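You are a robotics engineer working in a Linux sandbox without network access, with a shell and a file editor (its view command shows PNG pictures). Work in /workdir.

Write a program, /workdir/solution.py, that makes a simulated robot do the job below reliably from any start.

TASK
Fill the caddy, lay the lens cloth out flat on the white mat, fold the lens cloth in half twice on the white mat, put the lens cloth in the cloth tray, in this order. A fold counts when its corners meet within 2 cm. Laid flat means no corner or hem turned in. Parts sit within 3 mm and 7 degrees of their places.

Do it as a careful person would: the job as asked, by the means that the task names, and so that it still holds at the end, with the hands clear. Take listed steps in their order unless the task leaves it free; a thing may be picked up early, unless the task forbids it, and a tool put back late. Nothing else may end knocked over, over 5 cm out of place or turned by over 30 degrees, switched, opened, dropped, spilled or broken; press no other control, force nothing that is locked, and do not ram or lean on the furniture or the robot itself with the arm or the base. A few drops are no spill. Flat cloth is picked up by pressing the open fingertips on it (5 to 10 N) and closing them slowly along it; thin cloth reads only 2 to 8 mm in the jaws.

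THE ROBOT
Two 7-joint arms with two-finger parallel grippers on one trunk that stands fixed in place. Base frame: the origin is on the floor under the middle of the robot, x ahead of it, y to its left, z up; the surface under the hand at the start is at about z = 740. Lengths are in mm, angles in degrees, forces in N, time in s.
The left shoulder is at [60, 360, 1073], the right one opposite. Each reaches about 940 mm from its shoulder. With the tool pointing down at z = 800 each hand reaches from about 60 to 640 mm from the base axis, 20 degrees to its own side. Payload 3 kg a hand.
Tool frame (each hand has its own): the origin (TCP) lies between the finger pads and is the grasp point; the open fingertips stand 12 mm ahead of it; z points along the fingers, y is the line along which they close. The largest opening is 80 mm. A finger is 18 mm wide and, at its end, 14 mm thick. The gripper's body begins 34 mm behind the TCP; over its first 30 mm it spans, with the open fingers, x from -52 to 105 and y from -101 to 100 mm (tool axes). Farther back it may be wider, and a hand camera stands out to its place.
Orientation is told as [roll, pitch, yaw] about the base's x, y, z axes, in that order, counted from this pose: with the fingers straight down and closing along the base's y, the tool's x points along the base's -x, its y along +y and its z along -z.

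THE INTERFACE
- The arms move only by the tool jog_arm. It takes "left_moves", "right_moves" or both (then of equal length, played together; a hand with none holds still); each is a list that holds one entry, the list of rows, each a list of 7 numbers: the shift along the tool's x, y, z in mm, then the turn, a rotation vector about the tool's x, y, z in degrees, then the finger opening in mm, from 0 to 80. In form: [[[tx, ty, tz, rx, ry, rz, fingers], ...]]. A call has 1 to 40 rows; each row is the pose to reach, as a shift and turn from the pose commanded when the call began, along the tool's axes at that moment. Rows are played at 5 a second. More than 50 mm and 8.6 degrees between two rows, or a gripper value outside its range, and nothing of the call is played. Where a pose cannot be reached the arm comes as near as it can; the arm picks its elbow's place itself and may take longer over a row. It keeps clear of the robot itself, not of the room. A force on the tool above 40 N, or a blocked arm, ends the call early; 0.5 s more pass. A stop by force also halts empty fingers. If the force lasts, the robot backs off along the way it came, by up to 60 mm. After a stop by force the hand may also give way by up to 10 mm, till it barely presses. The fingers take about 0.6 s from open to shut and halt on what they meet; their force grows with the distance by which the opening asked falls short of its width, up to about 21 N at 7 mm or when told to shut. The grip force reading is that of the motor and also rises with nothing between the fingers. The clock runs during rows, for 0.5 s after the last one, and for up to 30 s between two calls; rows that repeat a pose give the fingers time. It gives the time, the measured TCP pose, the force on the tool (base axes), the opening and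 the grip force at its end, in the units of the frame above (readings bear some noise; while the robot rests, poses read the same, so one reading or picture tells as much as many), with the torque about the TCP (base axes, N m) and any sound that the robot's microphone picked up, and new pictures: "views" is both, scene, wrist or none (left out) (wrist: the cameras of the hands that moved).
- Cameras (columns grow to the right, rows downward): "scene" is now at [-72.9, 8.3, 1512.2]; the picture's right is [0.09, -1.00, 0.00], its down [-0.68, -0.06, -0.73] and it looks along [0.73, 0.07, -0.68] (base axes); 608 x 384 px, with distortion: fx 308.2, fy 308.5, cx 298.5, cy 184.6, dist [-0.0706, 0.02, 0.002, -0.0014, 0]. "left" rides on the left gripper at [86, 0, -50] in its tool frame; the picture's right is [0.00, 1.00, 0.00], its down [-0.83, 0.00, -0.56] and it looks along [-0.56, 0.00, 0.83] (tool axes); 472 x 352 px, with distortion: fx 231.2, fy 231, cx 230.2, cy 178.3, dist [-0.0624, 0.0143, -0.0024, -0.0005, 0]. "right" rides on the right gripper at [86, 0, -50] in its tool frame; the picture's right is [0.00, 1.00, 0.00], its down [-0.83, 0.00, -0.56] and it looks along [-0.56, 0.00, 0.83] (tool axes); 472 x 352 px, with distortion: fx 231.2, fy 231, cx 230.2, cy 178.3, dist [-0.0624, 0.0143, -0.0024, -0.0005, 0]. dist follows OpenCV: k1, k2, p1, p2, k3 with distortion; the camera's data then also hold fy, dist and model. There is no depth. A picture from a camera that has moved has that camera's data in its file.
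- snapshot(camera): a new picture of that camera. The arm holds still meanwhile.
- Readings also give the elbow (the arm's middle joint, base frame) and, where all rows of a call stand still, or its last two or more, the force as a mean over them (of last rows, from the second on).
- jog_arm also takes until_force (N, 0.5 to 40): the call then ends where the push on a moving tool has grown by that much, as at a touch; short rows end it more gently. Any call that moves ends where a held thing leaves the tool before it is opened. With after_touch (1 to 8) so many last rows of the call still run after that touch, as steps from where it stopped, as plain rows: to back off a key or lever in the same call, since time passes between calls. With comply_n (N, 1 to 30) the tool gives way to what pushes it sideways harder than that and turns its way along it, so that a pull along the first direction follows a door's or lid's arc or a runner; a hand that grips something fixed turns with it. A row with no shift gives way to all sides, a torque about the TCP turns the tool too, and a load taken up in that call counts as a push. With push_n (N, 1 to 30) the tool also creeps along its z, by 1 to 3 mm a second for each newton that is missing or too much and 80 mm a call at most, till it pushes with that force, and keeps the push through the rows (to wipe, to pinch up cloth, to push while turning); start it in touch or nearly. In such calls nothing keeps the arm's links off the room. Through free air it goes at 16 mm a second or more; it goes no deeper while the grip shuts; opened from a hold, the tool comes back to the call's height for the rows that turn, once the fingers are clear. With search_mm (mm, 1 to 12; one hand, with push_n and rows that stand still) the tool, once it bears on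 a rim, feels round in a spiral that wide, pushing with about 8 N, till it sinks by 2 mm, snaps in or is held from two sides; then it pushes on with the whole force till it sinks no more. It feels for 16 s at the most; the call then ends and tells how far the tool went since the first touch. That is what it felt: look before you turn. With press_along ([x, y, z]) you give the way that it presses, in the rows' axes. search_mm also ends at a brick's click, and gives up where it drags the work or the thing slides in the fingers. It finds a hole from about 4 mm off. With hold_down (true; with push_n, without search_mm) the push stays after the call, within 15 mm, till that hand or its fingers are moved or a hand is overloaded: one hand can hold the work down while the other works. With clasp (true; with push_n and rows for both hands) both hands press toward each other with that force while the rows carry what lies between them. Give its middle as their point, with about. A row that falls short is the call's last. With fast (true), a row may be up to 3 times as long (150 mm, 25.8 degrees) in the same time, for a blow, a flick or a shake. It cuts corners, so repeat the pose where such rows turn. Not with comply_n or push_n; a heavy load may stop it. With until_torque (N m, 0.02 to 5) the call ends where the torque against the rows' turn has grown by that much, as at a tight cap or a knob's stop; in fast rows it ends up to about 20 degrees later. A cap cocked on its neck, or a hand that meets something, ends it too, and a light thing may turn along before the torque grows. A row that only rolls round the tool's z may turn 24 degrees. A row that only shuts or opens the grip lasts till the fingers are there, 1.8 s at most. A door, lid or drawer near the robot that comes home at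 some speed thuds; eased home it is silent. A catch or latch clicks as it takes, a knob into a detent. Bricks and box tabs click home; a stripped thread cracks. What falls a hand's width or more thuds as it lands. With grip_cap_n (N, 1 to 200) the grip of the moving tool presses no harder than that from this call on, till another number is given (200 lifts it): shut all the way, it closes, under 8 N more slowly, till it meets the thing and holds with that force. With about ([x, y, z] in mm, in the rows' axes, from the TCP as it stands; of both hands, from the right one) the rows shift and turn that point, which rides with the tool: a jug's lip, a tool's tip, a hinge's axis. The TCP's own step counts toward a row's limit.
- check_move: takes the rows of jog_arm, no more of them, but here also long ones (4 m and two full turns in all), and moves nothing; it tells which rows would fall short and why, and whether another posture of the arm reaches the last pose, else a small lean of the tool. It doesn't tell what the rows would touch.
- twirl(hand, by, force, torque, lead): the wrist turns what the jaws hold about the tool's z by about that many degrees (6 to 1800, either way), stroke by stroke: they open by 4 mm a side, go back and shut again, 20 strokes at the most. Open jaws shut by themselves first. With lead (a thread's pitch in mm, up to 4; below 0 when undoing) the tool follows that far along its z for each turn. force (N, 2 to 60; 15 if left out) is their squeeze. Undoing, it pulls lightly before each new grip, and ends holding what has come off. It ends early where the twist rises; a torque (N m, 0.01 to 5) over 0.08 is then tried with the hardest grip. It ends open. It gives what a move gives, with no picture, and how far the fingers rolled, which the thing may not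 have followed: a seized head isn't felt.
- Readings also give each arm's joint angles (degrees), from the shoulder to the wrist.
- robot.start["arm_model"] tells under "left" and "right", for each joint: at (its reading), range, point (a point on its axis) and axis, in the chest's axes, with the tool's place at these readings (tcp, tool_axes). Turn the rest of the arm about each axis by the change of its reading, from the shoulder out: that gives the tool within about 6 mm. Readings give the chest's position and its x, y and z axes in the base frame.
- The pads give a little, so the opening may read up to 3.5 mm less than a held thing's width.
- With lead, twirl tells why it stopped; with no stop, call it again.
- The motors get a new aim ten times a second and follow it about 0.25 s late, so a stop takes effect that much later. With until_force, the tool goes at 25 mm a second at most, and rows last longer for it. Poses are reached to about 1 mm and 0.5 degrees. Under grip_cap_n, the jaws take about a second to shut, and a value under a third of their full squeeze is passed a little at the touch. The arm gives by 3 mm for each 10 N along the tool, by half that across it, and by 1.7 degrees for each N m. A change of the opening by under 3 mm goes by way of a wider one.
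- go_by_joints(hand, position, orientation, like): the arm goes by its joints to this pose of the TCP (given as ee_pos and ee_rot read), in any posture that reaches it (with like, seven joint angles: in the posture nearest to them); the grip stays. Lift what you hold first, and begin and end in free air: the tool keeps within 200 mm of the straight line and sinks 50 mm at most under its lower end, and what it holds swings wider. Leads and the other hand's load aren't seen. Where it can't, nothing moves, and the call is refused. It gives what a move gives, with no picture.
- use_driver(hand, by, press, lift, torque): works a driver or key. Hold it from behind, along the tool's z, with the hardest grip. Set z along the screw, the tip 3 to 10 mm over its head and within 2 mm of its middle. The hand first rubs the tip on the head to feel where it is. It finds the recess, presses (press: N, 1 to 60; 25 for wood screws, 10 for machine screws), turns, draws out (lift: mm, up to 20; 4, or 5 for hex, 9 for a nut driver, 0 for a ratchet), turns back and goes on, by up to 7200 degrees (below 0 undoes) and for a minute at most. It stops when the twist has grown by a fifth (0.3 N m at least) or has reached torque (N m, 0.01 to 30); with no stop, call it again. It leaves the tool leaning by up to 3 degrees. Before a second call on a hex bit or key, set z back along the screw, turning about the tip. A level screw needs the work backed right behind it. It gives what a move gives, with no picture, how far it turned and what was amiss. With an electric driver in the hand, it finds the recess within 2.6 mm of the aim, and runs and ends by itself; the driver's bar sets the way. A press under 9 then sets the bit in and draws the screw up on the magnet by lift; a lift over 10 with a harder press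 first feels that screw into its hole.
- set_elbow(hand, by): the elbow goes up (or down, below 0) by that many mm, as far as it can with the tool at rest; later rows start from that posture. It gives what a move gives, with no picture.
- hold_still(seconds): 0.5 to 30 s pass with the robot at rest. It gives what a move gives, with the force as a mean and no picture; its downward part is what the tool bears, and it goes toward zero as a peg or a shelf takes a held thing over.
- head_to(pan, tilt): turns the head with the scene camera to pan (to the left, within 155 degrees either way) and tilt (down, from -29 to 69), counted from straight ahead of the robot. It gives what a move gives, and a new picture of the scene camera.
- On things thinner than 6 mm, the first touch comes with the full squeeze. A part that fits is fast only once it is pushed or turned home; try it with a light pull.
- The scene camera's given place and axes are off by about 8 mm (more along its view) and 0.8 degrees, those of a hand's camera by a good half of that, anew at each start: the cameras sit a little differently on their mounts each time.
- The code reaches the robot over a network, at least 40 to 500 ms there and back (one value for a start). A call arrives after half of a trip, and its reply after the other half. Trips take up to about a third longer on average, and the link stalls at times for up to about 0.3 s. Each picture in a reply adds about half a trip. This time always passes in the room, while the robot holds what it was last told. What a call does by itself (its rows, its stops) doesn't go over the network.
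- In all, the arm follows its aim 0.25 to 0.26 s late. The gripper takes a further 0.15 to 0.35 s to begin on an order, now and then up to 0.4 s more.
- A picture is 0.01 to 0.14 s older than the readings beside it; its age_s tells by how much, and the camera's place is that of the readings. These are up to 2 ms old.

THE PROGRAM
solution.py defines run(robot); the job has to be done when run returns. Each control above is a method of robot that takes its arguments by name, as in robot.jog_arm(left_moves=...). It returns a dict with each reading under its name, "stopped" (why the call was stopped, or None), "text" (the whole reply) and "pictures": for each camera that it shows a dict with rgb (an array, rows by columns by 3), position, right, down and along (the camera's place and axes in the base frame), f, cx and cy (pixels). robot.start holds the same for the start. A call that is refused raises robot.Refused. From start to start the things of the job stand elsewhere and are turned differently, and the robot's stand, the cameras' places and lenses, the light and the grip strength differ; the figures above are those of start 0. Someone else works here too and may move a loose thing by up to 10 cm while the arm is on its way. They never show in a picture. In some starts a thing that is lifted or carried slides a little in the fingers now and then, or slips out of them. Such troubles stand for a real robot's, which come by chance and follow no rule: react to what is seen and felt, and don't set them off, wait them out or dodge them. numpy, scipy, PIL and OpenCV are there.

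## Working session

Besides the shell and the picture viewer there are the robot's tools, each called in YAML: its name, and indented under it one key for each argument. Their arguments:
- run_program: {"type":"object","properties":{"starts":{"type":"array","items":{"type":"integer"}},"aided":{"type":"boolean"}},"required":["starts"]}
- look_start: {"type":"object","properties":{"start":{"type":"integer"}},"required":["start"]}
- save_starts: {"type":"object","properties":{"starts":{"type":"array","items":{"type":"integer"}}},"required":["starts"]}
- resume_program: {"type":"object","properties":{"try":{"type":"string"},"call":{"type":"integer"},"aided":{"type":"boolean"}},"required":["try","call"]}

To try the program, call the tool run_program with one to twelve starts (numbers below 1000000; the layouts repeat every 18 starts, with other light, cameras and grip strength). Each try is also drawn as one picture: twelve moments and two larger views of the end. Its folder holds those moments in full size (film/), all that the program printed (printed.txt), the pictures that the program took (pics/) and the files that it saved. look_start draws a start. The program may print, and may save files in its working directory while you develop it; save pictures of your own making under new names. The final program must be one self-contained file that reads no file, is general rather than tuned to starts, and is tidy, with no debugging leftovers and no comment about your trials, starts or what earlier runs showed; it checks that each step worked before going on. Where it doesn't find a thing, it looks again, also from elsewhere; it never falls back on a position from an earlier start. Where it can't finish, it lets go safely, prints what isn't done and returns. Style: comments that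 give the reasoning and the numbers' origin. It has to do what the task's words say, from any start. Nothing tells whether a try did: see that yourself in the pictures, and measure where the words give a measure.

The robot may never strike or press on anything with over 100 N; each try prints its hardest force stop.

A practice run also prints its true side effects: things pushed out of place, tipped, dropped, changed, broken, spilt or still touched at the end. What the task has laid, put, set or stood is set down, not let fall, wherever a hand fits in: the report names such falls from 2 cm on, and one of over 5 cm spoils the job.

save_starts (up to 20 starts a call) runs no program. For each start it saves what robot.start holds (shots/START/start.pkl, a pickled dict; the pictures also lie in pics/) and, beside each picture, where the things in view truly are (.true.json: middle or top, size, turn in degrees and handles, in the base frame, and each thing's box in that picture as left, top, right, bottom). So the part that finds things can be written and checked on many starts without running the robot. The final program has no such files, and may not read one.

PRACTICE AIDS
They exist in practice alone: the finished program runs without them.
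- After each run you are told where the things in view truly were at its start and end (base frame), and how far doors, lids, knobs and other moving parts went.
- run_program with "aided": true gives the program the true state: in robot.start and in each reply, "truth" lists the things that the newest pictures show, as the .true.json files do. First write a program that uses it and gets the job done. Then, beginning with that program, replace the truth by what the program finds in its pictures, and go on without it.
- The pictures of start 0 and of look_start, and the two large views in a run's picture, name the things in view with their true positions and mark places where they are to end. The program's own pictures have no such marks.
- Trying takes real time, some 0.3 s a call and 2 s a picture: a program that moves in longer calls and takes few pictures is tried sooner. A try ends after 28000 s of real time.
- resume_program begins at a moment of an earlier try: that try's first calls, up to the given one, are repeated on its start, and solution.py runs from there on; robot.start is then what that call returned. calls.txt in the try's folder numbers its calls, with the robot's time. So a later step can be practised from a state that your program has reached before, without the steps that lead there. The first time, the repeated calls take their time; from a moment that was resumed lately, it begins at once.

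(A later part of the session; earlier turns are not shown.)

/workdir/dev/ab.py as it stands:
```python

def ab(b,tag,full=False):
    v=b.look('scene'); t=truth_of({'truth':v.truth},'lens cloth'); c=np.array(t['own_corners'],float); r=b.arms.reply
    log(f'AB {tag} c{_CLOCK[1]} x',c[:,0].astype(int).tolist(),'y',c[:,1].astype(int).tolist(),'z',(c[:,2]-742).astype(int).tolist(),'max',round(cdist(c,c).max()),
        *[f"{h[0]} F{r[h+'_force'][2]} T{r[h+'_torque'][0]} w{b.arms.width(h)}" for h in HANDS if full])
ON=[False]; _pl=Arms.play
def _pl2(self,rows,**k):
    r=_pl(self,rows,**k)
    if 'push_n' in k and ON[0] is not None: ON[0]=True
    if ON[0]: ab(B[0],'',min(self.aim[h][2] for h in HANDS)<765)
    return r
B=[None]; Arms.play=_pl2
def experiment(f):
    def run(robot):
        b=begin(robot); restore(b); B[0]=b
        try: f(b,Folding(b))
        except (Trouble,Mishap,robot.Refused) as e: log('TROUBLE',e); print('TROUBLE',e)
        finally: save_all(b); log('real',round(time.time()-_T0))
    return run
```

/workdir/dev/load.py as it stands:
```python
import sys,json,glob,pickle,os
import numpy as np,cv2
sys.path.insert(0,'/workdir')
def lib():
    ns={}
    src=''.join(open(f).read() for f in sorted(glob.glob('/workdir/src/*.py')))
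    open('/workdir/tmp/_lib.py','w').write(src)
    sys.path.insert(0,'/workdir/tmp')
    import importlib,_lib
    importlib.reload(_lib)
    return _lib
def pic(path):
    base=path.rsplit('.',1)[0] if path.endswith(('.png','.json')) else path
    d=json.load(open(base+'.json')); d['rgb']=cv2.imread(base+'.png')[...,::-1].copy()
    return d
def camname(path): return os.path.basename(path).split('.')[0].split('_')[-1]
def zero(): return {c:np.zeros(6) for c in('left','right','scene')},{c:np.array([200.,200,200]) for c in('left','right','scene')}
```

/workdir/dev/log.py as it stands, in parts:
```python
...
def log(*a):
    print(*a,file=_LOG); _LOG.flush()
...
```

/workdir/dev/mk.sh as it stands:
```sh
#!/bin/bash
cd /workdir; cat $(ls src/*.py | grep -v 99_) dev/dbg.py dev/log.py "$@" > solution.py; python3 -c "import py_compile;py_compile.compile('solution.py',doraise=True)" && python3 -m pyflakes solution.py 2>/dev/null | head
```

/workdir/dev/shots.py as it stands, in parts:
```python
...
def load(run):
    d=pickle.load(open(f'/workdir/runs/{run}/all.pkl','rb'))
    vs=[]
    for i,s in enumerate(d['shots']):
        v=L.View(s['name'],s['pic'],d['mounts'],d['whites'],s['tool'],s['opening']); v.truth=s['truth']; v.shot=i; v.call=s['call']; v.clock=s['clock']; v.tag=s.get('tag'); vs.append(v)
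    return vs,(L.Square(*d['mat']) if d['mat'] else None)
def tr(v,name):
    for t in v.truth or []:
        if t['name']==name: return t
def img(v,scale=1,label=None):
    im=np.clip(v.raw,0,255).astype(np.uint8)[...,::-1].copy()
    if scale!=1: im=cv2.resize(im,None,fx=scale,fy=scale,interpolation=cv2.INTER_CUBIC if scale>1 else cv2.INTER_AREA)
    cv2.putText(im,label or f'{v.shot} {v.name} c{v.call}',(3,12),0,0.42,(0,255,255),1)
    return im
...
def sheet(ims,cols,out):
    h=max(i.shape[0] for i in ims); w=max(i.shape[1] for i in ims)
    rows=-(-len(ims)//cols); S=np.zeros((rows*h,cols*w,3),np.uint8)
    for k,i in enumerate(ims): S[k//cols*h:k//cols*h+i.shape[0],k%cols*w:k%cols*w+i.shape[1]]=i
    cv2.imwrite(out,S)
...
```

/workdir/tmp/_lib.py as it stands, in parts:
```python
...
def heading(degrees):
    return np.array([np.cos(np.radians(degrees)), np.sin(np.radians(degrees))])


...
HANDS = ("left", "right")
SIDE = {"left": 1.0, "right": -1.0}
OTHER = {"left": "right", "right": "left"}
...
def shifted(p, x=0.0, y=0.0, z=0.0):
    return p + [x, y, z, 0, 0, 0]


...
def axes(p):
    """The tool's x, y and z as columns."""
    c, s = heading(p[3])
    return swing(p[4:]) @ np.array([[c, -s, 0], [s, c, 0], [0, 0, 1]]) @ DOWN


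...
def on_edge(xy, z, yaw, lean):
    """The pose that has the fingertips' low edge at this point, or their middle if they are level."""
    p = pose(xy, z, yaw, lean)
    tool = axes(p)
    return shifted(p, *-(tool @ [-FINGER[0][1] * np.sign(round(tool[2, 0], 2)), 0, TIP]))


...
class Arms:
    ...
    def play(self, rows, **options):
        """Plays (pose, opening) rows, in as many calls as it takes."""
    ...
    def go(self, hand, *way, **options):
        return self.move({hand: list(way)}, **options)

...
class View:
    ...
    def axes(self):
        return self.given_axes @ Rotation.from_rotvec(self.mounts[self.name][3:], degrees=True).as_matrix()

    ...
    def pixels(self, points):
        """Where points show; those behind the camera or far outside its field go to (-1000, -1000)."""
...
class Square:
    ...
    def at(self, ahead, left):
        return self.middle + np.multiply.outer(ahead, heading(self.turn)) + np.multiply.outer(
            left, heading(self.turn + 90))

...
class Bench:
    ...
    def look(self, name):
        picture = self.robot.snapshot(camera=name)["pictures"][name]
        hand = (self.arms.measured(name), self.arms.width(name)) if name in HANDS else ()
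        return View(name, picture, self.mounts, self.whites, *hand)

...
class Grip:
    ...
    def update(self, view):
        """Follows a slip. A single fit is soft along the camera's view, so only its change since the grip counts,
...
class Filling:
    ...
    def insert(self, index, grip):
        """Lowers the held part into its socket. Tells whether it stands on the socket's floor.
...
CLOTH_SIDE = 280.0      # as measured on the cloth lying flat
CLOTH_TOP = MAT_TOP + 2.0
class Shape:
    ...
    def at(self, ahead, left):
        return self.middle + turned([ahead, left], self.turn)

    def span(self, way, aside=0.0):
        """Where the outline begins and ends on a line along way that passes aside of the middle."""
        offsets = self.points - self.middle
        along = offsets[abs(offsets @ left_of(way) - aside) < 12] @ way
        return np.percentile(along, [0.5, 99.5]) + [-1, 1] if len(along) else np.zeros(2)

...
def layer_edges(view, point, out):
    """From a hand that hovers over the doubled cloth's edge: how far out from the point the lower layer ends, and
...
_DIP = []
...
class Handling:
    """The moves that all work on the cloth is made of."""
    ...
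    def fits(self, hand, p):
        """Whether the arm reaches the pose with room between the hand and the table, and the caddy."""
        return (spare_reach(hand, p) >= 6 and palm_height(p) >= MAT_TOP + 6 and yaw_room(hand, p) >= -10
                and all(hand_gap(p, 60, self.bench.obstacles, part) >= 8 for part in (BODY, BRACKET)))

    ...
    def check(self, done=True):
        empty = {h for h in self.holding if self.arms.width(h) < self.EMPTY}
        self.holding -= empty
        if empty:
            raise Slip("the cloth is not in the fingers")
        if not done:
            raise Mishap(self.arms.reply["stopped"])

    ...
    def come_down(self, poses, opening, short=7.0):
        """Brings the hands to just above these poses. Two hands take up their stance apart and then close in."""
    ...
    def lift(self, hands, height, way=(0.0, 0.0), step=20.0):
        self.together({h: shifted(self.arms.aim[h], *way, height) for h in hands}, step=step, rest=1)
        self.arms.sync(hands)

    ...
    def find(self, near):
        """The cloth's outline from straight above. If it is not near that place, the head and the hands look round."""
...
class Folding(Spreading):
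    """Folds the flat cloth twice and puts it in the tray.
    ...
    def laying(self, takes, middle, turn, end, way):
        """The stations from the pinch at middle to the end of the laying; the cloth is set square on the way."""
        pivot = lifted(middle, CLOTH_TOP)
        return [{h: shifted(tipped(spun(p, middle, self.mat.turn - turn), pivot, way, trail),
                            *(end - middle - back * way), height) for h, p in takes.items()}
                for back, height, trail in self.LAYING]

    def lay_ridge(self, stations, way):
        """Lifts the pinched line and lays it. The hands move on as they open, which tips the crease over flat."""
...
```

View /workdir/tmp/a.png

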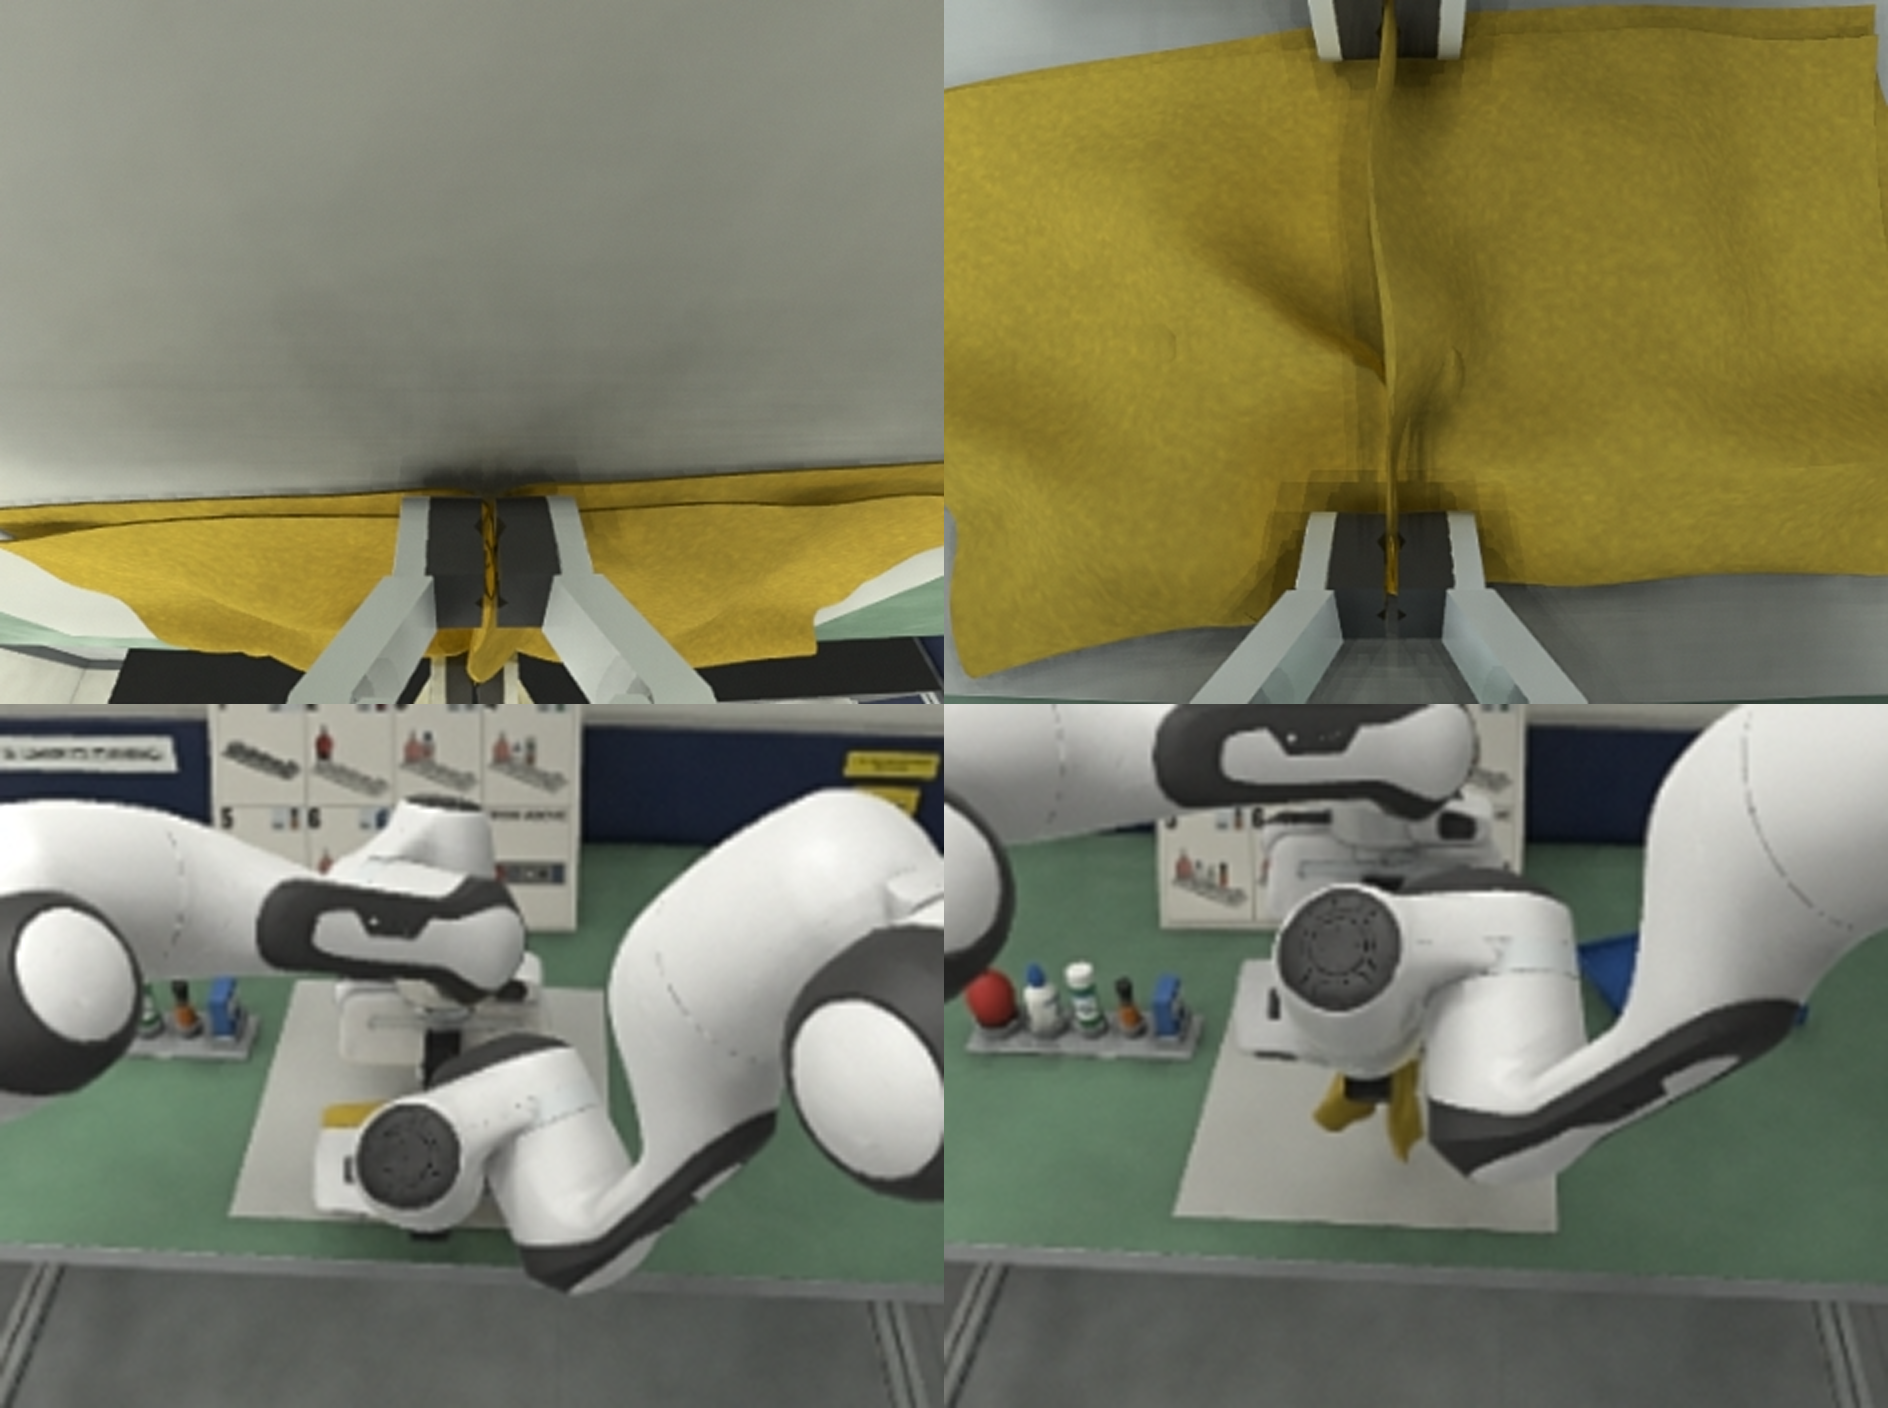

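```bash
cd /workdir; cat dev/shots.py | head -40; for r in 079_start* 080_start*; do :; done; for d in runs/079_start* runs/080_start*; do if grep -q fold_second $d/log.txt; then echo "== $d"; grep -B2 -A4 '> fold_second' $d/log.txt | grep -E 'SEE|fold_second|!!' | cut -c1-230; fi; done; for n in 081 082 083; do grep -E 'AB (pinched|done)' runs/${n}_start2/log.txt; done
```

```text
import sys; sys.path.insert(0,'/workdir/dev')
from load import *
L=lib()
def load(run):
    d=pickle.load(open(f'/workdir/runs/{run}/all.pkl','rb'))
    vs=[]
    for i,s in enumerate(d['shots']):
        v=L.View(s['name'],s['pic'],d['mounts'],d['whites'],s['tool'],s['opening']); v.truth=s['truth']; v.shot=i; v.call=s['call']; v.clock=s['clock']; v.tag=s.get('tag'); vs.append(v)
    return vs,(L.Square(*d['mat']) if d['mat'] else None)
def tr(v,name):
    for t in v.truth or []:
        if t['name']==name: return t
def img(v,scale=1,label=None):
    im=np.clip(v.raw,0,255).astype(np.uint8)[...,::-1].copy()
    if scale!=1: im=cv2.resize(im,None,fx=scale,fy=scale,interpolation=cv2.INTER_CUBIC if scale>1 else cv2.INTER_AREA)
    cv2.putText(im,label or f'{v.shot} {v.name} c{v.call}',(3,12),0,0.42,(0,255,255),1)
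    return im
def dots(im,px,scale,col=(0,0,255),r=1):
    for p in np.reshape(px,(-1,2)): cv2.circle(im,(int(round((p[0]+.5)*scale-.5)),int(round((p[1]+.5)*scale-.5))),r,col,-1)
def sheet(ims,cols,out):
    h=max(i.shape[0] for i in ims); w=max(i.shape[1] for i in ims)
    rows=-(-len(ims)//cols); S=np.zeros((rows*h,cols*w,3),np.uint8)
    for k,i in enumerate(ims): S[k//cols*h:k//cols*h+i.shape[0],k%cols*w:k%cols*w+i.shape[1]]=i
    cv2.imwrite(out,S)
if __name__=='__main__':
    out,cols,scale=sys.argv[1],int(sys.argv[2]),float(sys.argv[3]); ims=[]
    for a in sys.argv[4:]:
        run,ids=a.split(':'); vs,_=load(run)
        for t in ids.split(','):
            r=range(int(t.split('-')[0]),min(int(t.split('-')[1])+1,len(vs))) if '-' in t[1:] else [int(t)]
            ims+=[img(vs[i],scale) for i in r if i<len(vs)]
    sheet(ims,cols,out)
== runs/079_start0
[721s c348] SEE shot 93 a0.469 at [661, 83] t-0 [141, 276] blunt 15 hems 2  TRUE [[726, -55], [725, -53], [724, 223], [723, 219]] sides [274, 2, 276, 4] max 278 top 751 open 0.5
  > fold_second c348
== runs/079_start2
[619s c270] SEE shot 69 a0.468 at [661, 81] t1 [144, 279] blunt 16 hems 2  TRUE [[719, -56], [723, -51], [722, 219], [722, 216]] sides [272, 6, 270, 3] max 275 top 752 open 0.5
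  > fold_second c270
[674s c287] SEE shot 70 a0.249 at [653, 121] t5 [148, 153] blunt 43 hems 0  TRUE [[717, 200], [718, 176], [705, 189], [703, 201]] sides [14, 24, 20, 13] max 29 top 769 open 0.27
== runs/079_start9
[716s c329] SEE shot 89 a0.461 at [661, 181] t0 [140, 276] blunt 14 hems 2  TRUE [[721, 44], [721, 47], [726, 320], [726, 316]] sides [272, 7, 273, 5] max 276 top 751 open 0.5
  > fold_second c329
[774s c346] SEE shot 90 a0.242 at [658, 211] t4 [144, 152] blunt 39 hems 0  TRUE [[725, 287], [723, 270], [716, 279], [713, 291]] sides [12, 17, 12, 13] max 23 top 773 open 0.26
== runs/080_start10
[490s c223] SEE shot 59 a0.471 at [658, 78] t-1 [140, 287] blunt 34 hems 3  TRUE [[698, -65], [725, 202], [726, 225], [711, -52]] sides [18, 268, 23, 277] max 291 top 759 open 0.52
  > fold_second c223
[515s c231] !! jog_arm stopped: stopped in row 12 (right hand): the held thing left the tool; the commanded pose is now the measured one
[548s c241] SEE shot 60 a0.238 at [648, 129] t6 [146, 142] blunt 28 hems 0  TRUE [[672, 198], [704, 182], [702, 205], [716, 197]] sides [44, 35, 23, 16] max 44 top 770 open 0.26
== runs/080_start12
[729s c331] SEE shot 82 a0.465 at [657, 83] t-1 [138, 276] blunt 12 hems 3  TRUE [[720, -56], [714, -47], [724, 221], [720, 219]] sides [275, 14, 268, 4] max 277 top 755 open 0.51
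  > fold_second c331
[781s c348] SEE shot 83 a0.248 at [652, 129] t0 [142, 152] blunt 28 hems 0  TRUE [[716, 204], [701, 179], [713, 173], [704, 199]] sides [21, 29, 15, 27] max 34 top 772 open 0.26
== runs/080_start13
[516s c227] SEE shot 52 a0.470 at [659, 232] t0 [142, 274] blunt 14 hems 3  TRUE [[723, 95], [723, 368], [724, 371], [725, 97]] sides [2, 273, 3, 274] max 276 top 747 open 0.51
  > fold_second c227
[540s c235] !! jog_arm stopped: stopped in row 14 (left hand): the held thing left the tool; the commanded pose is now the measured one
[573s c245] SEE shot 53 a0.250 at [652, 238] t3 [142, 156] blunt 25 hems 0  TRUE [[705, 318], [720, 288], [720, 285], [693, 314]] sides [12, 33, 3, 39] max 40 top 761 open 0.28
== runs/080_start4
[445s c181] SEE shot 48 a0.479 at [659, 180] t0 [140, 278] blunt 10 hems 3  TRUE [[723, 40], [721, 46], [725, 320], [723, 315]] sides [275, 11, 274, 8] max 280 top 754 open 0.51
  > fold_second c181
[503s c198] SEE shot 49 a0.234 at [652, 225] t9 [141, 148] blunt 33 hems 0  TRUE [[708, 309], [709, 294], [709, 290], [703, 306]] sides [6, 15, 9, 18] max 21 top 767 open 0.26
== runs/080_start5
[554s c250] SEE shot 64 a0.470 at [661, 179] t1 [143, 278] blunt 17 hems 3  TRUE [[723, 320], [723, 51], [720, 43], [724, 314]] sides [6, 269, 12, 271] max 277 top 752 open 0.5
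  > fold_second c250
  MISHAP c258 in fold_second: the cloth is not in the fingers [3.0, 0.0]
[596s c263] SEE shot 65 a0.415 at [664, 176] t-2 [139, 254] blunt 21 hems 1  TRUE [[736, 295], [728, 72], [731, 62], [738, 289]] sides [6, 223, 14, 227] max 233 top 768 open 0.45
AB done x [717, 719, 703, 700] y [198, 178, 188, 200] z [1, 1, 11, 6] max 29
AB done c31 x [617, 703, 689, 613] y [215, 208, 205, 231] z [1, 1, 2, 1] max 93
```

```bash
cd /workdir; python3 - <<'E'
import sys; sys.path.insert(0,'dev')
from shots import *
ims=[]
for run,i in (('080_start4',49),('080_start12',83),('080_start13',53),('079_start9',90)):
    vs,_=load(run); v=vs[i]; t=tr(v,'lens cloth'); c=np.array(t['own_corners'],float).mean(0)+[-65,-65,0]
    p=v.pixels(c[None])[0].astype(int); im=np.clip(v.raw,0,255).astype(np.uint8)[...,::-1]
    im=cv2.resize(im[max(p[1]-70,0):p[1]+70,p[0]-78:p[0]+78],None,fx=4,fy=4,interpolation=cv2.INTER_CUBIC); ims.append(im)
    if run=='080_start4':
        close=[v for v in vs if v.name!='scene' and abs(np.linalg.norm(v.tool[4:])-80)<5]
for v in close[1:4:2]:
    ims.append(cv2.resize(img(v),(624,465)))
sheet(ims,3,'tmp/a.png')
E
```

```text
(no output)
```

View /workdir/tmp/a.png

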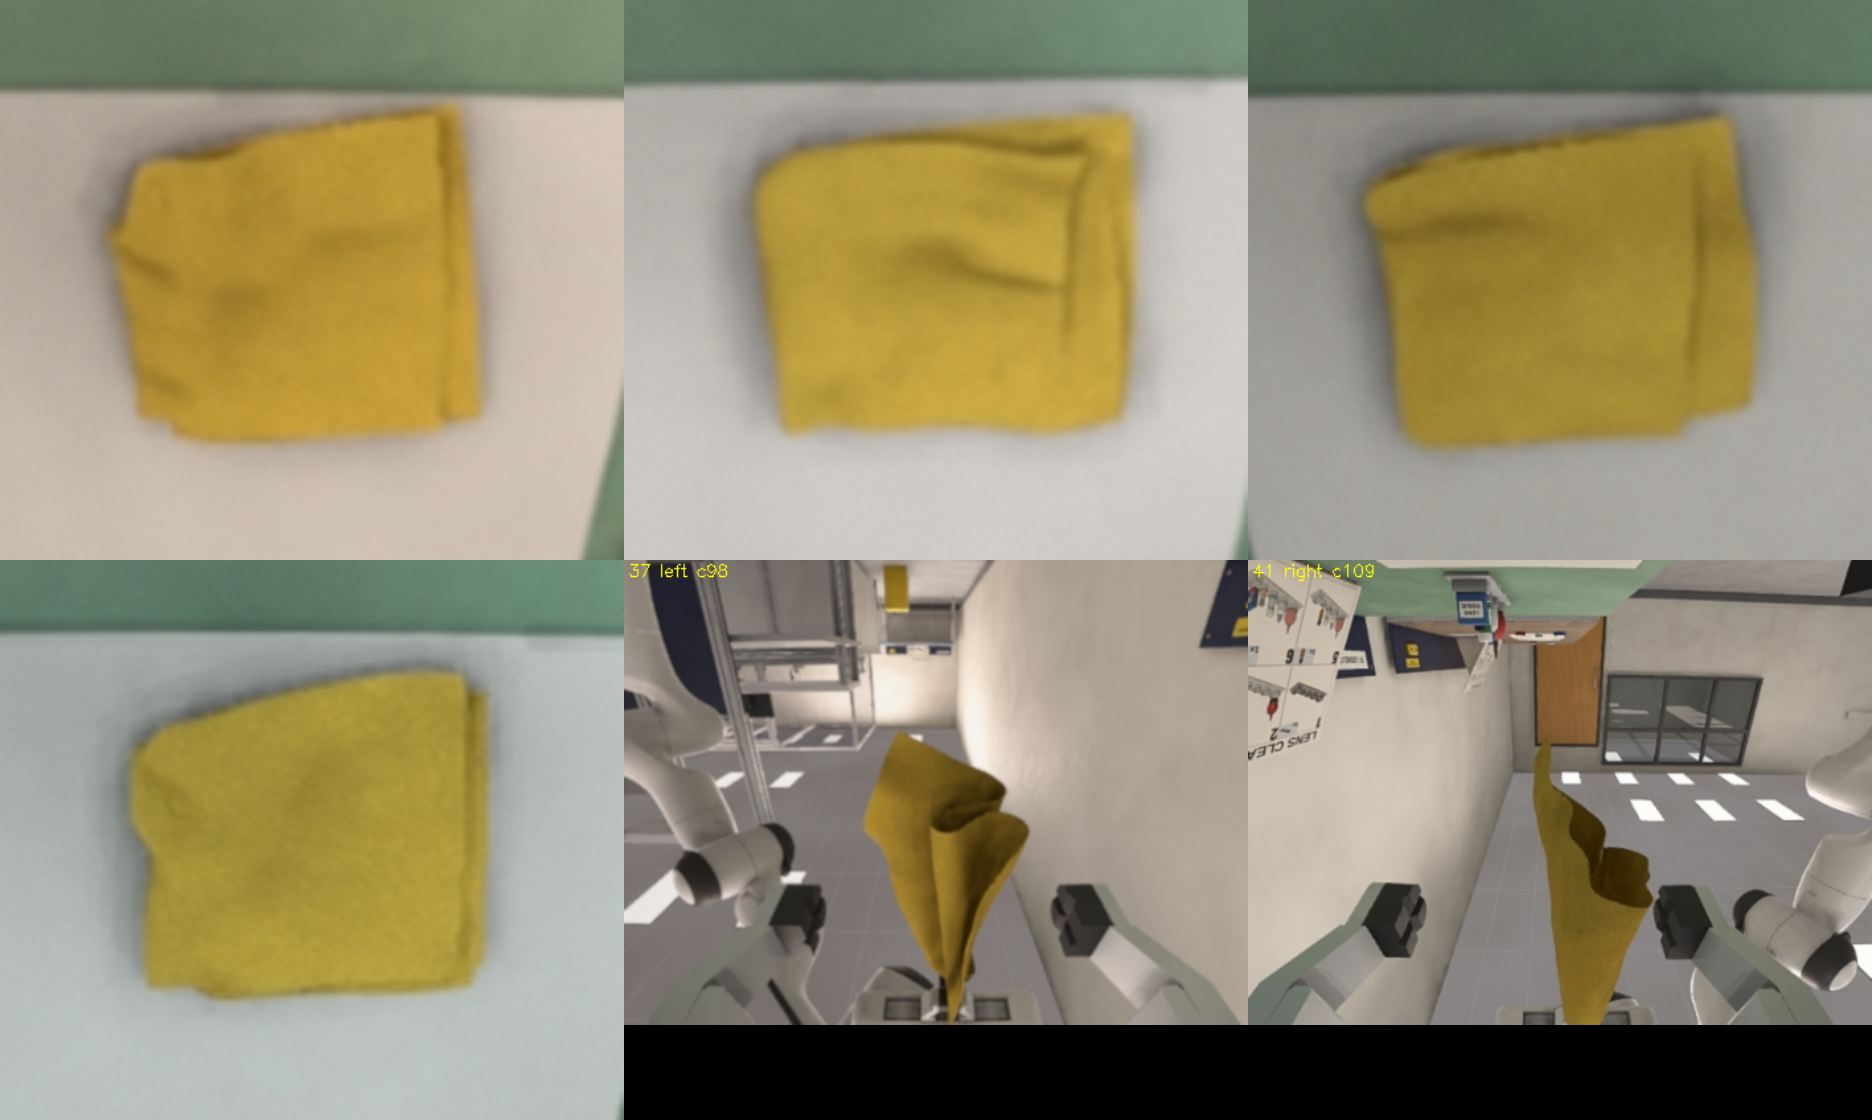

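```bash
cd /workdir; cat > dev/c1.py <<'E'

P=dict(near_off=0,far_off=0,near_in=7,over=10,lean=10,near_open=62,far_open=62,order='far',force=7)
def fold_second(self, shape):
        arms, far, near = self.arms, self.near_hand, OTHER[self.near_hand]
        ahead, left = heading(shape.turn), heading(shape.turn + 90)
        way = heading(self.mat.turn + 90) * SIDE[self.tray_hand]
        aside = shape.span(left).mean()
        middle, (crease, hem) = shape.at(0, aside), shape.span(ahead, aside)
        near_line, far_line = middle - P['near_off'] * way, middle - P['far_off'] * way
        opens={near:P['near_open'],far:P['far_open']}
        def near_at(x):
            return on_edge(near_line + x * ahead, CLOTH_TOP, shape.turn - 180 * SIDE[near], 38 * ahead)
        def far_at(x, lean):
            return on_edge(far_line + x * ahead, CLOTH_TOP, shape.turn - 180 * SIDE[far], -lean * ahead)
        def press(hand, p, slide=0.0):
            arms.go(hand, (shifted(p, z=5),opens[hand]), step=10, turn=5, rest=1)
            way = [0] * 6 + [*np.linspace(0, slide, 6), slide] * bool(slide)
            self.check(arms.play({hand: [(shifted(arms.aim[hand], *(x * ahead)), opens[hand]) for x in way]},
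                                 push_n=P['force'], press_along=(-axes(p)[2]).tolist()))
        def close(*hands):
            down, width = 0, {h:opens[h] for h in hands}
            for _ in range(5):
                n=int(max(width.values())/4)+1
                if arms.play({h: [(shifted(arms.aim[h], z=-down), w) for w in [width[h]]*down+[*np.linspace(width[h],0,n+1)[1:],0,0]] for h in hands}):
                    break
                down, width = 2, {h:max(arms.width(h),0) for h in hands}
            self.bench.look(near); ab(self.bench,'closed '+str(hands),True)
        self.come_down({near: near_at(crease + 6), far: far_at(hem - 9, -2)}, 62, short=5)
        crease -= layer_edges(self.bench.look(near), near_line + crease * ahead, -ahead)[0].min()
        takes = {near: near_at(crease + P['near_in'])}
        press(near, takes[near])
        bare=0
        for tries_left in (3, 2, 1, 0):
            lower, upper = hem + layer_edges(self.bench.look(far), far_line + hem * ahead, ahead)
            bare = min(lower - upper)
            log('edges', middle.round(1), np.round([crease, hem, *lower, *upper],1), _DIP[-2:])
            if bare > P['over'] -1 or not tries_left:
                break
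            press(far, far_at(upper.min() - 9, -2), bare - P['over'] - 7)
            self.lift([far], 8)
        takes[far] = far_at(min(upper.max() + P['over'], lower.min() - 2), P['lean'])
        press(far, takes[far]); self.bench.look(near); ab(self.bench,'pressed',True)
        if P['order']=='far': close(far); close(near)
        elif P['order']=='near': close(near); close(far)
        else: close(near,far)
        self.holding = set(HANDS)
        self.check()
        for on in sorted(range(-35, 130, 10), key=lambda on: abs(on - 15)):
            end = np.array([middle[0], self.mat.middle[1]]) + on * way
            stations = self.laying(takes, middle, shape.turn, end, way)
            if all(self.fits(h, p) and self.fits(h, shifted(p, *(45 * way))) for s in stations for h, p in s.items()):
                break
        self.bench.look(far); ON[0]=True
        self.lay_ridge(stations, way)
        return end + (self.CREASE - CLOTH_SIDE / 4) * way
Folding.fold_second=fold_second
_tg=Handling.together
def _tg2(self,*a,**k):
    _tg(self,*a,**k)
    if ON[0] and self.holding: self.bench.look(OTHER[self.near_hand])
Handling.together=_tg2
@experiment
def run(b,f):
    ON[0]=None; s=f.find(f.place-[60,0]); near=f.fold_second(s); ON[0]=None; s=f.find(near); ab(b,'done')
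E
dev/mk.sh dev/cl.py dev/rs.py dev/ab.py dev/c1.py
```

```text
(no output)
```

resume_program:
  try: "079_start2"
  call: 270
  aided: true

```text
start 2: the program ran to its end; ended at 704 s after 49 calls; force stops 0; side effects: none; picture: runs/085_start2/film.png
truly, at the start (base frame, mm): air blower middle [714.0, 406.0, 794.0], turned 121.0 degrees; fluid bottle middle [716.0, 522.0, 782.0], turned -25.0 degrees; swab tube middle [568.0, 359.0, 780.0], turned -107.0 degrees; dust brush middle [699.0, 295.0, 773.0], turned 11.0 degrees; tissue pack middle [689.0, 217.0, 772.0], turned 107.0 degrees; lens cloth middle [609.0, -196.0, 764.0], its own corners [[689.0, -186.0, 741.0], [662.0, -259.0, 741.0], [588.0, -286.0, 749.0], [614.0, -101.0, 741.0]], 22% lying open; white mat top [740.0, 100.0, 742.0], turned -90.0 degrees; clean tray top [918.0, -220.0, 744.0], turned -67.0 degrees; caddy middle [810.0, 415.0, 752.0], turned -90.0 degrees
truly, at the end (base frame, mm): air blower middle [810.0, 508.0, 802.0], turned 121.0 degrees; fluid bottle middle [809.0, 453.0, 790.0], turned 20.0 degrees; swab tube middle [809.0, 406.0, 788.0], turned -107.0 degrees; dust brush middle [808.0, 364.0, 781.0], turned 12.0 degrees; tissue pack middle [808.0, 321.0, 778.0], turned -180.0 degrees; lens cloth middle [628.0, 147.0, 752.0], its own corners [[597.0, 215.0, 743.0], [720.0, 192.0, 743.0], [709.0, 185.0, 748.0], [576.0, 234.0, 750.0]], 31% lying open; white mat top [740.0, 100.0, 742.0], turned -90.0 degrees; clean tray top [918.0, -220.0, 744.0], turned -67.0 degrees
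```

```bash
cd /workdir; grep -E 'AB|real|!!|edges|TROUB' runs/085_start2/log.txt
```

```text
edges [661.3  82. ] [-64.4  69.7  70.7  70.2  70.7  70.2] [0.01, 0.01]
edges [661.3  82. ] [-64.4  69.7  70.2  70.2  56.7  57.7] [0.19, 0.26]
AB pressed c21 x [719, 721, 721, 722] y [-56, -50, 218, 216] z [9, 9, 1, 1] max 274 l F7.5 T0.1 w62.1 r F6.7 T0.18 w61.8
AB closed ('left',) c24 x [735, 735, 733, 730] y [-34, -31, 200, 203] z [7, 9, 3, 1] max 237 l F7.0 T-0.01 w1.9 r F6.8 T0.08 w61.8
[662s c25] !! jog_arm stopped: stopped in row 14 (right hand): the held thing left the tool; the commanded pose is now the measured one
AB closed ('right',) c28 x [731, 721, 712, 723] y [-34, -33, 195, 204] z [6, 6, 3, 1] max 238 l F-0.2 T-0.01 w1.9 r F4.1 T-0.04 w1.8
AB  c31 x [724, 716, 697, 712] y [-28, -23, 168, 194] z [5, 5, 5, 1] max 222
AB  c34 x [634, 706, 677, 573] y [46, 62, 88, 92] z [1, 49, 61, 12] max 141
AB  c37 x [591, 709, 687, 576] y [208, 247, 265, 275] z [1, 40, 56, 5] max 140
AB  c40 x [598, 720, 702, 580] y [211, 192, 187, 233] z [1, 1, 9, 8] max 146
AB  c43 x [597, 720, 709, 576] y [215, 192, 185, 234] z [1, 1, 6, 8] max 150
AB  c45 x [597, 720, 709, 576] y [215, 192, 185, 234] z [1, 1, 6, 8] max 150
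AB done c49 x [597, 720, 709, 576] y [215, 192, 185, 234] z [1, 1, 6, 8] max 150
real 327
```

```bash
cd /workdir; cat > dev/hands.py <<'E'
import sys; sys.path.insert(0,'/workdir/dev')
from shots import *
cols=int(sys.argv[1]); sc=float(sys.argv[2]); ims=[]
for a in sys.argv[3:]:
    run,ids=a.split(':'); vs,mat=load(run); hv=[v for v in vs if v.name!='scene']
    for v in ([hv[int(i)] for i in ids.split(',')] if ids else hv): ims.append(img(v,sc))
sheet(ims,cols,'/workdir/tmp/a.png')
E
python3 dev/hands.py 3 1.35 085_start2:3,4,5,6,7,8
```

```text
(no output)
```

View /workdir/tmp/a.png

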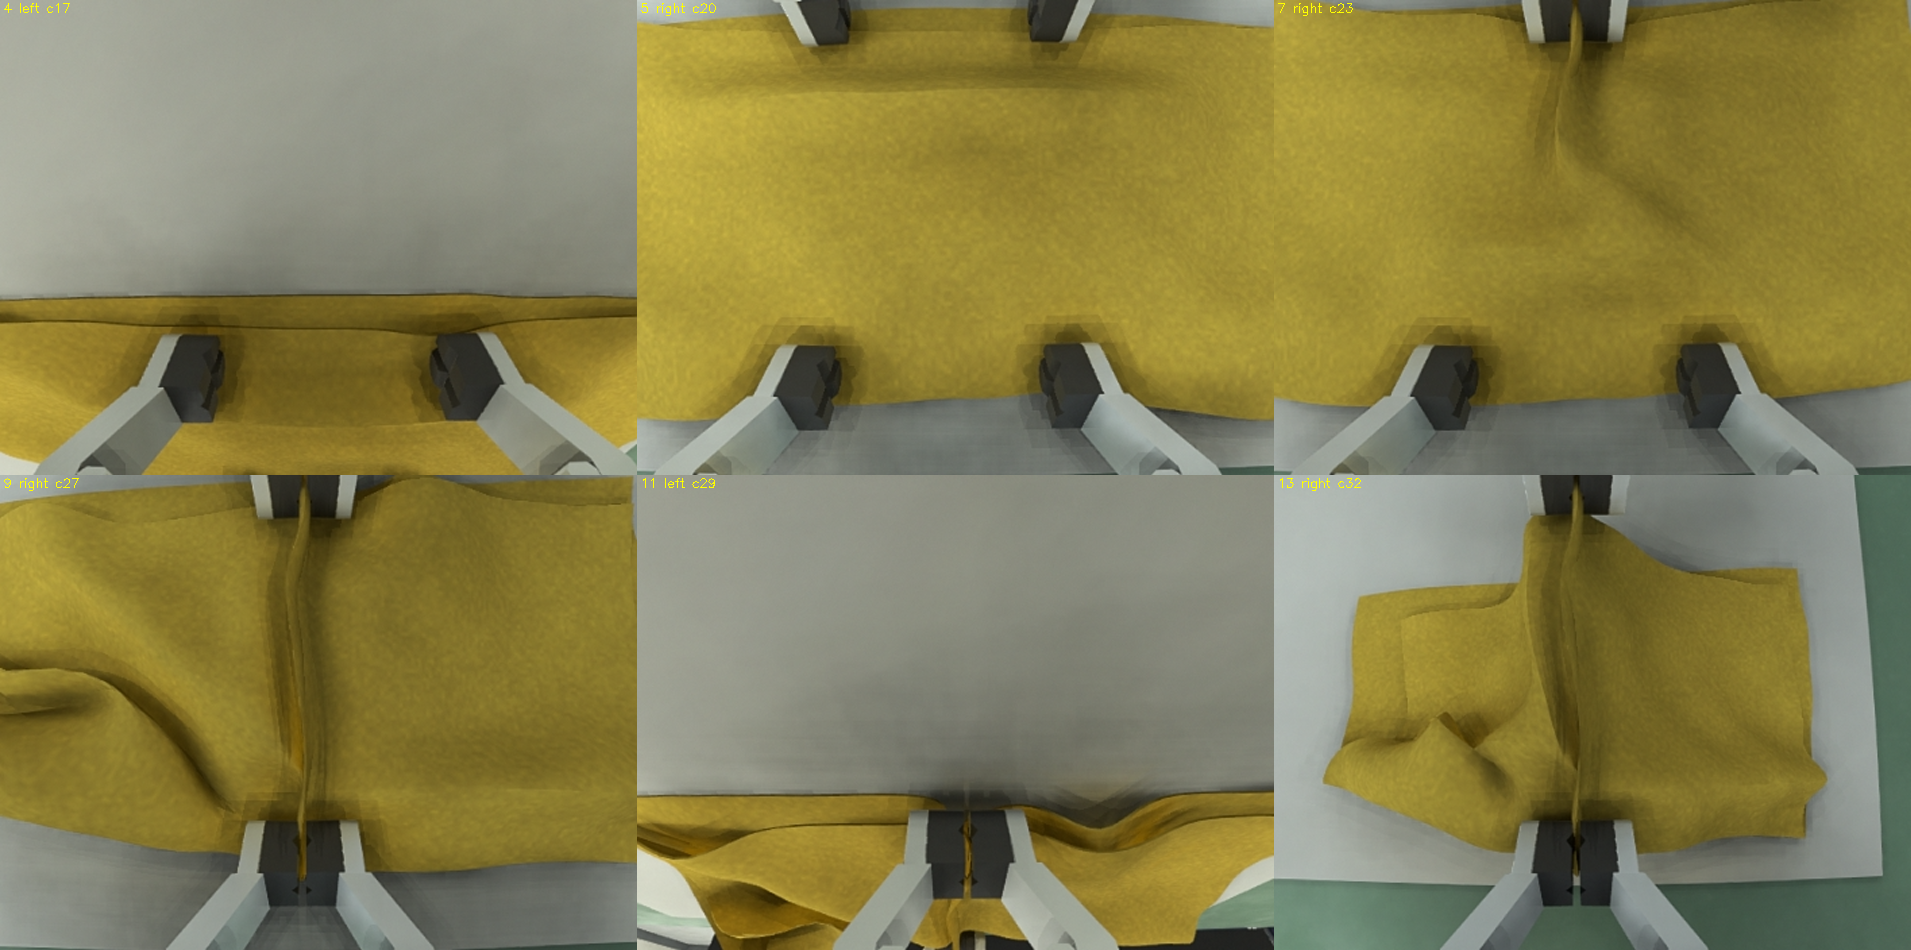

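```bash
cd /workdir; cat > dev/p.py <<'E'

P.update(near_off=2,far_off=2,over=19,lean=8,order='both')
E
sed -i "s/if bare > P\['over'\] -1 or/if bare > P['over'] + 1 or/; s/bare - P\['over'\] - 7)/bare - P['over'] - 8)/" dev/c1.py
dev/mk.sh dev/cl.py dev/rs.py dev/ab.py dev/c1.py dev/p.py
```

```text
(no output)
```

resume_program:
  try: "079_start2"
  call: 270
  aided: true

```text
start 2: the program ran to its end; ended at 705 s after 51 calls; force stops 0; side effects: none; picture: runs/086_start2/film.png
truly, at the start (base frame, mm): air blower middle [714.0, 406.0, 794.0], turned 121.0 degrees; fluid bottle middle [716.0, 522.0, 782.0], turned -25.0 degrees; swab tube middle [568.0, 359.0, 780.0], turned -107.0 degrees; dust brush middle [699.0, 295.0, 773.0], turned 11.0 degrees; tissue pack middle [689.0, 217.0, 772.0], turned 107.0 degrees; lens cloth middle [609.0, -196.0, 764.0], its own corners [[689.0, -186.0, 741.0], [662.0, -259.0, 741.0], [588.0, -286.0, 749.0], [614.0, -101.0, 741.0]], 22% lying open; white mat top [740.0, 100.0, 742.0], turned -90.0 degrees; clean tray top [918.0, -220.0, 744.0], turned -67.0 degrees; caddy middle [810.0, 415.0, 752.0], turned -90.0 degrees
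truly, at the end (base frame, mm): air blower middle [810.0, 508.0, 802.0], turned 121.0 degrees; fluid bottle middle [809.0, 453.0, 790.0], turned 20.0 degrees; swab tube middle [809.0, 406.0, 788.0], turned -107.0 degrees; dust brush middle [808.0, 364.0, 781.0], turned 12.0 degrees; tissue pack middle [808.0, 321.0, 778.0], turned -180.0 degrees; lens cloth middle [652.0, 130.0, 747.0], its own corners [[720.0, 200.0, 743.0], [718.0, 189.0, 743.0], [698.0, 197.0, 750.0], [699.0, 202.0, 746.0]], 27% lying open; white mat top [740.0, 100.0, 742.0], turned -90.0 degrees; clean tray top [918.0, -220.0, 744.0], turned -67.0 degrees
```

```bash
cd /workdir; grep -E 'AB|real|!!|edges|TROUB' runs/086_start2/log.txt; python3 dev/hands.py 4 1 086_start2:
```

```text
edges [661.3  82. ] [-64.9  69.7  70.7  70.7  70.7  70.7] [0.01, 0.01]
edges [661.3  82. ] [-64.9  69.7  69.7  69.7  47.2  50.2] [0.18, 0.3]
edges [661.3  82. ] [-64.9  69.7  69.7  69.7  43.2  46.7] [0.14, 0.3]
AB pressed c25 x [719, 721, 721, 722] y [-56, -46, 216, 216] z [9, 7, 2, 1] max 272 l F6.7 T0.04 w62.1 r F7.3 T-0.09 w61.9
[661s c26] !! jog_arm stopped: stopped in row 12 (left hand): the held thing left the tool; the commanded pose is now the measured one
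[664s c27] !! jog_arm stopped: stopped in row 4 (right hand): the held thing left the tool; the commanded pose is now the measured one
AB closed ('right', 'left') c30 x [730, 720, 705, 715] y [-33, -28, 203, 198] z [6, 7, 4, 1] max 237 l F3.4 T-0.03 w2.7 r F3.4 T0.01 w2.5
AB  c33 x [729, 720, 707, 713] y [-17, -13, 182, 185] z [6, 7, 3, 1] max 203
AB  c36 x [720, 715, 696, 700] y [81, 69, 112, 92] z [45, 55, 52, 45] max 47
AB  c39 x [723, 712, 695, 688] y [268, 266, 312, 277] z [39, 44, 52, 42] max 54
AB  c42 x [723, 718, 704, 705] y [201, 190, 204, 208] z [1, 1, 10, 3] max 22
AB  c45 x [720, 718, 698, 699] y [200, 189, 197, 202] z [1, 1, 8, 4] max 23
AB  c47 x [720, 718, 698, 699] y [200, 189, 197, 202] z [1, 1, 8, 4] max 23
AB done c51 x [720, 718, 698, 699] y [200, 189, 197, 202] z [1, 1, 8, 4] max 23
real 354
```

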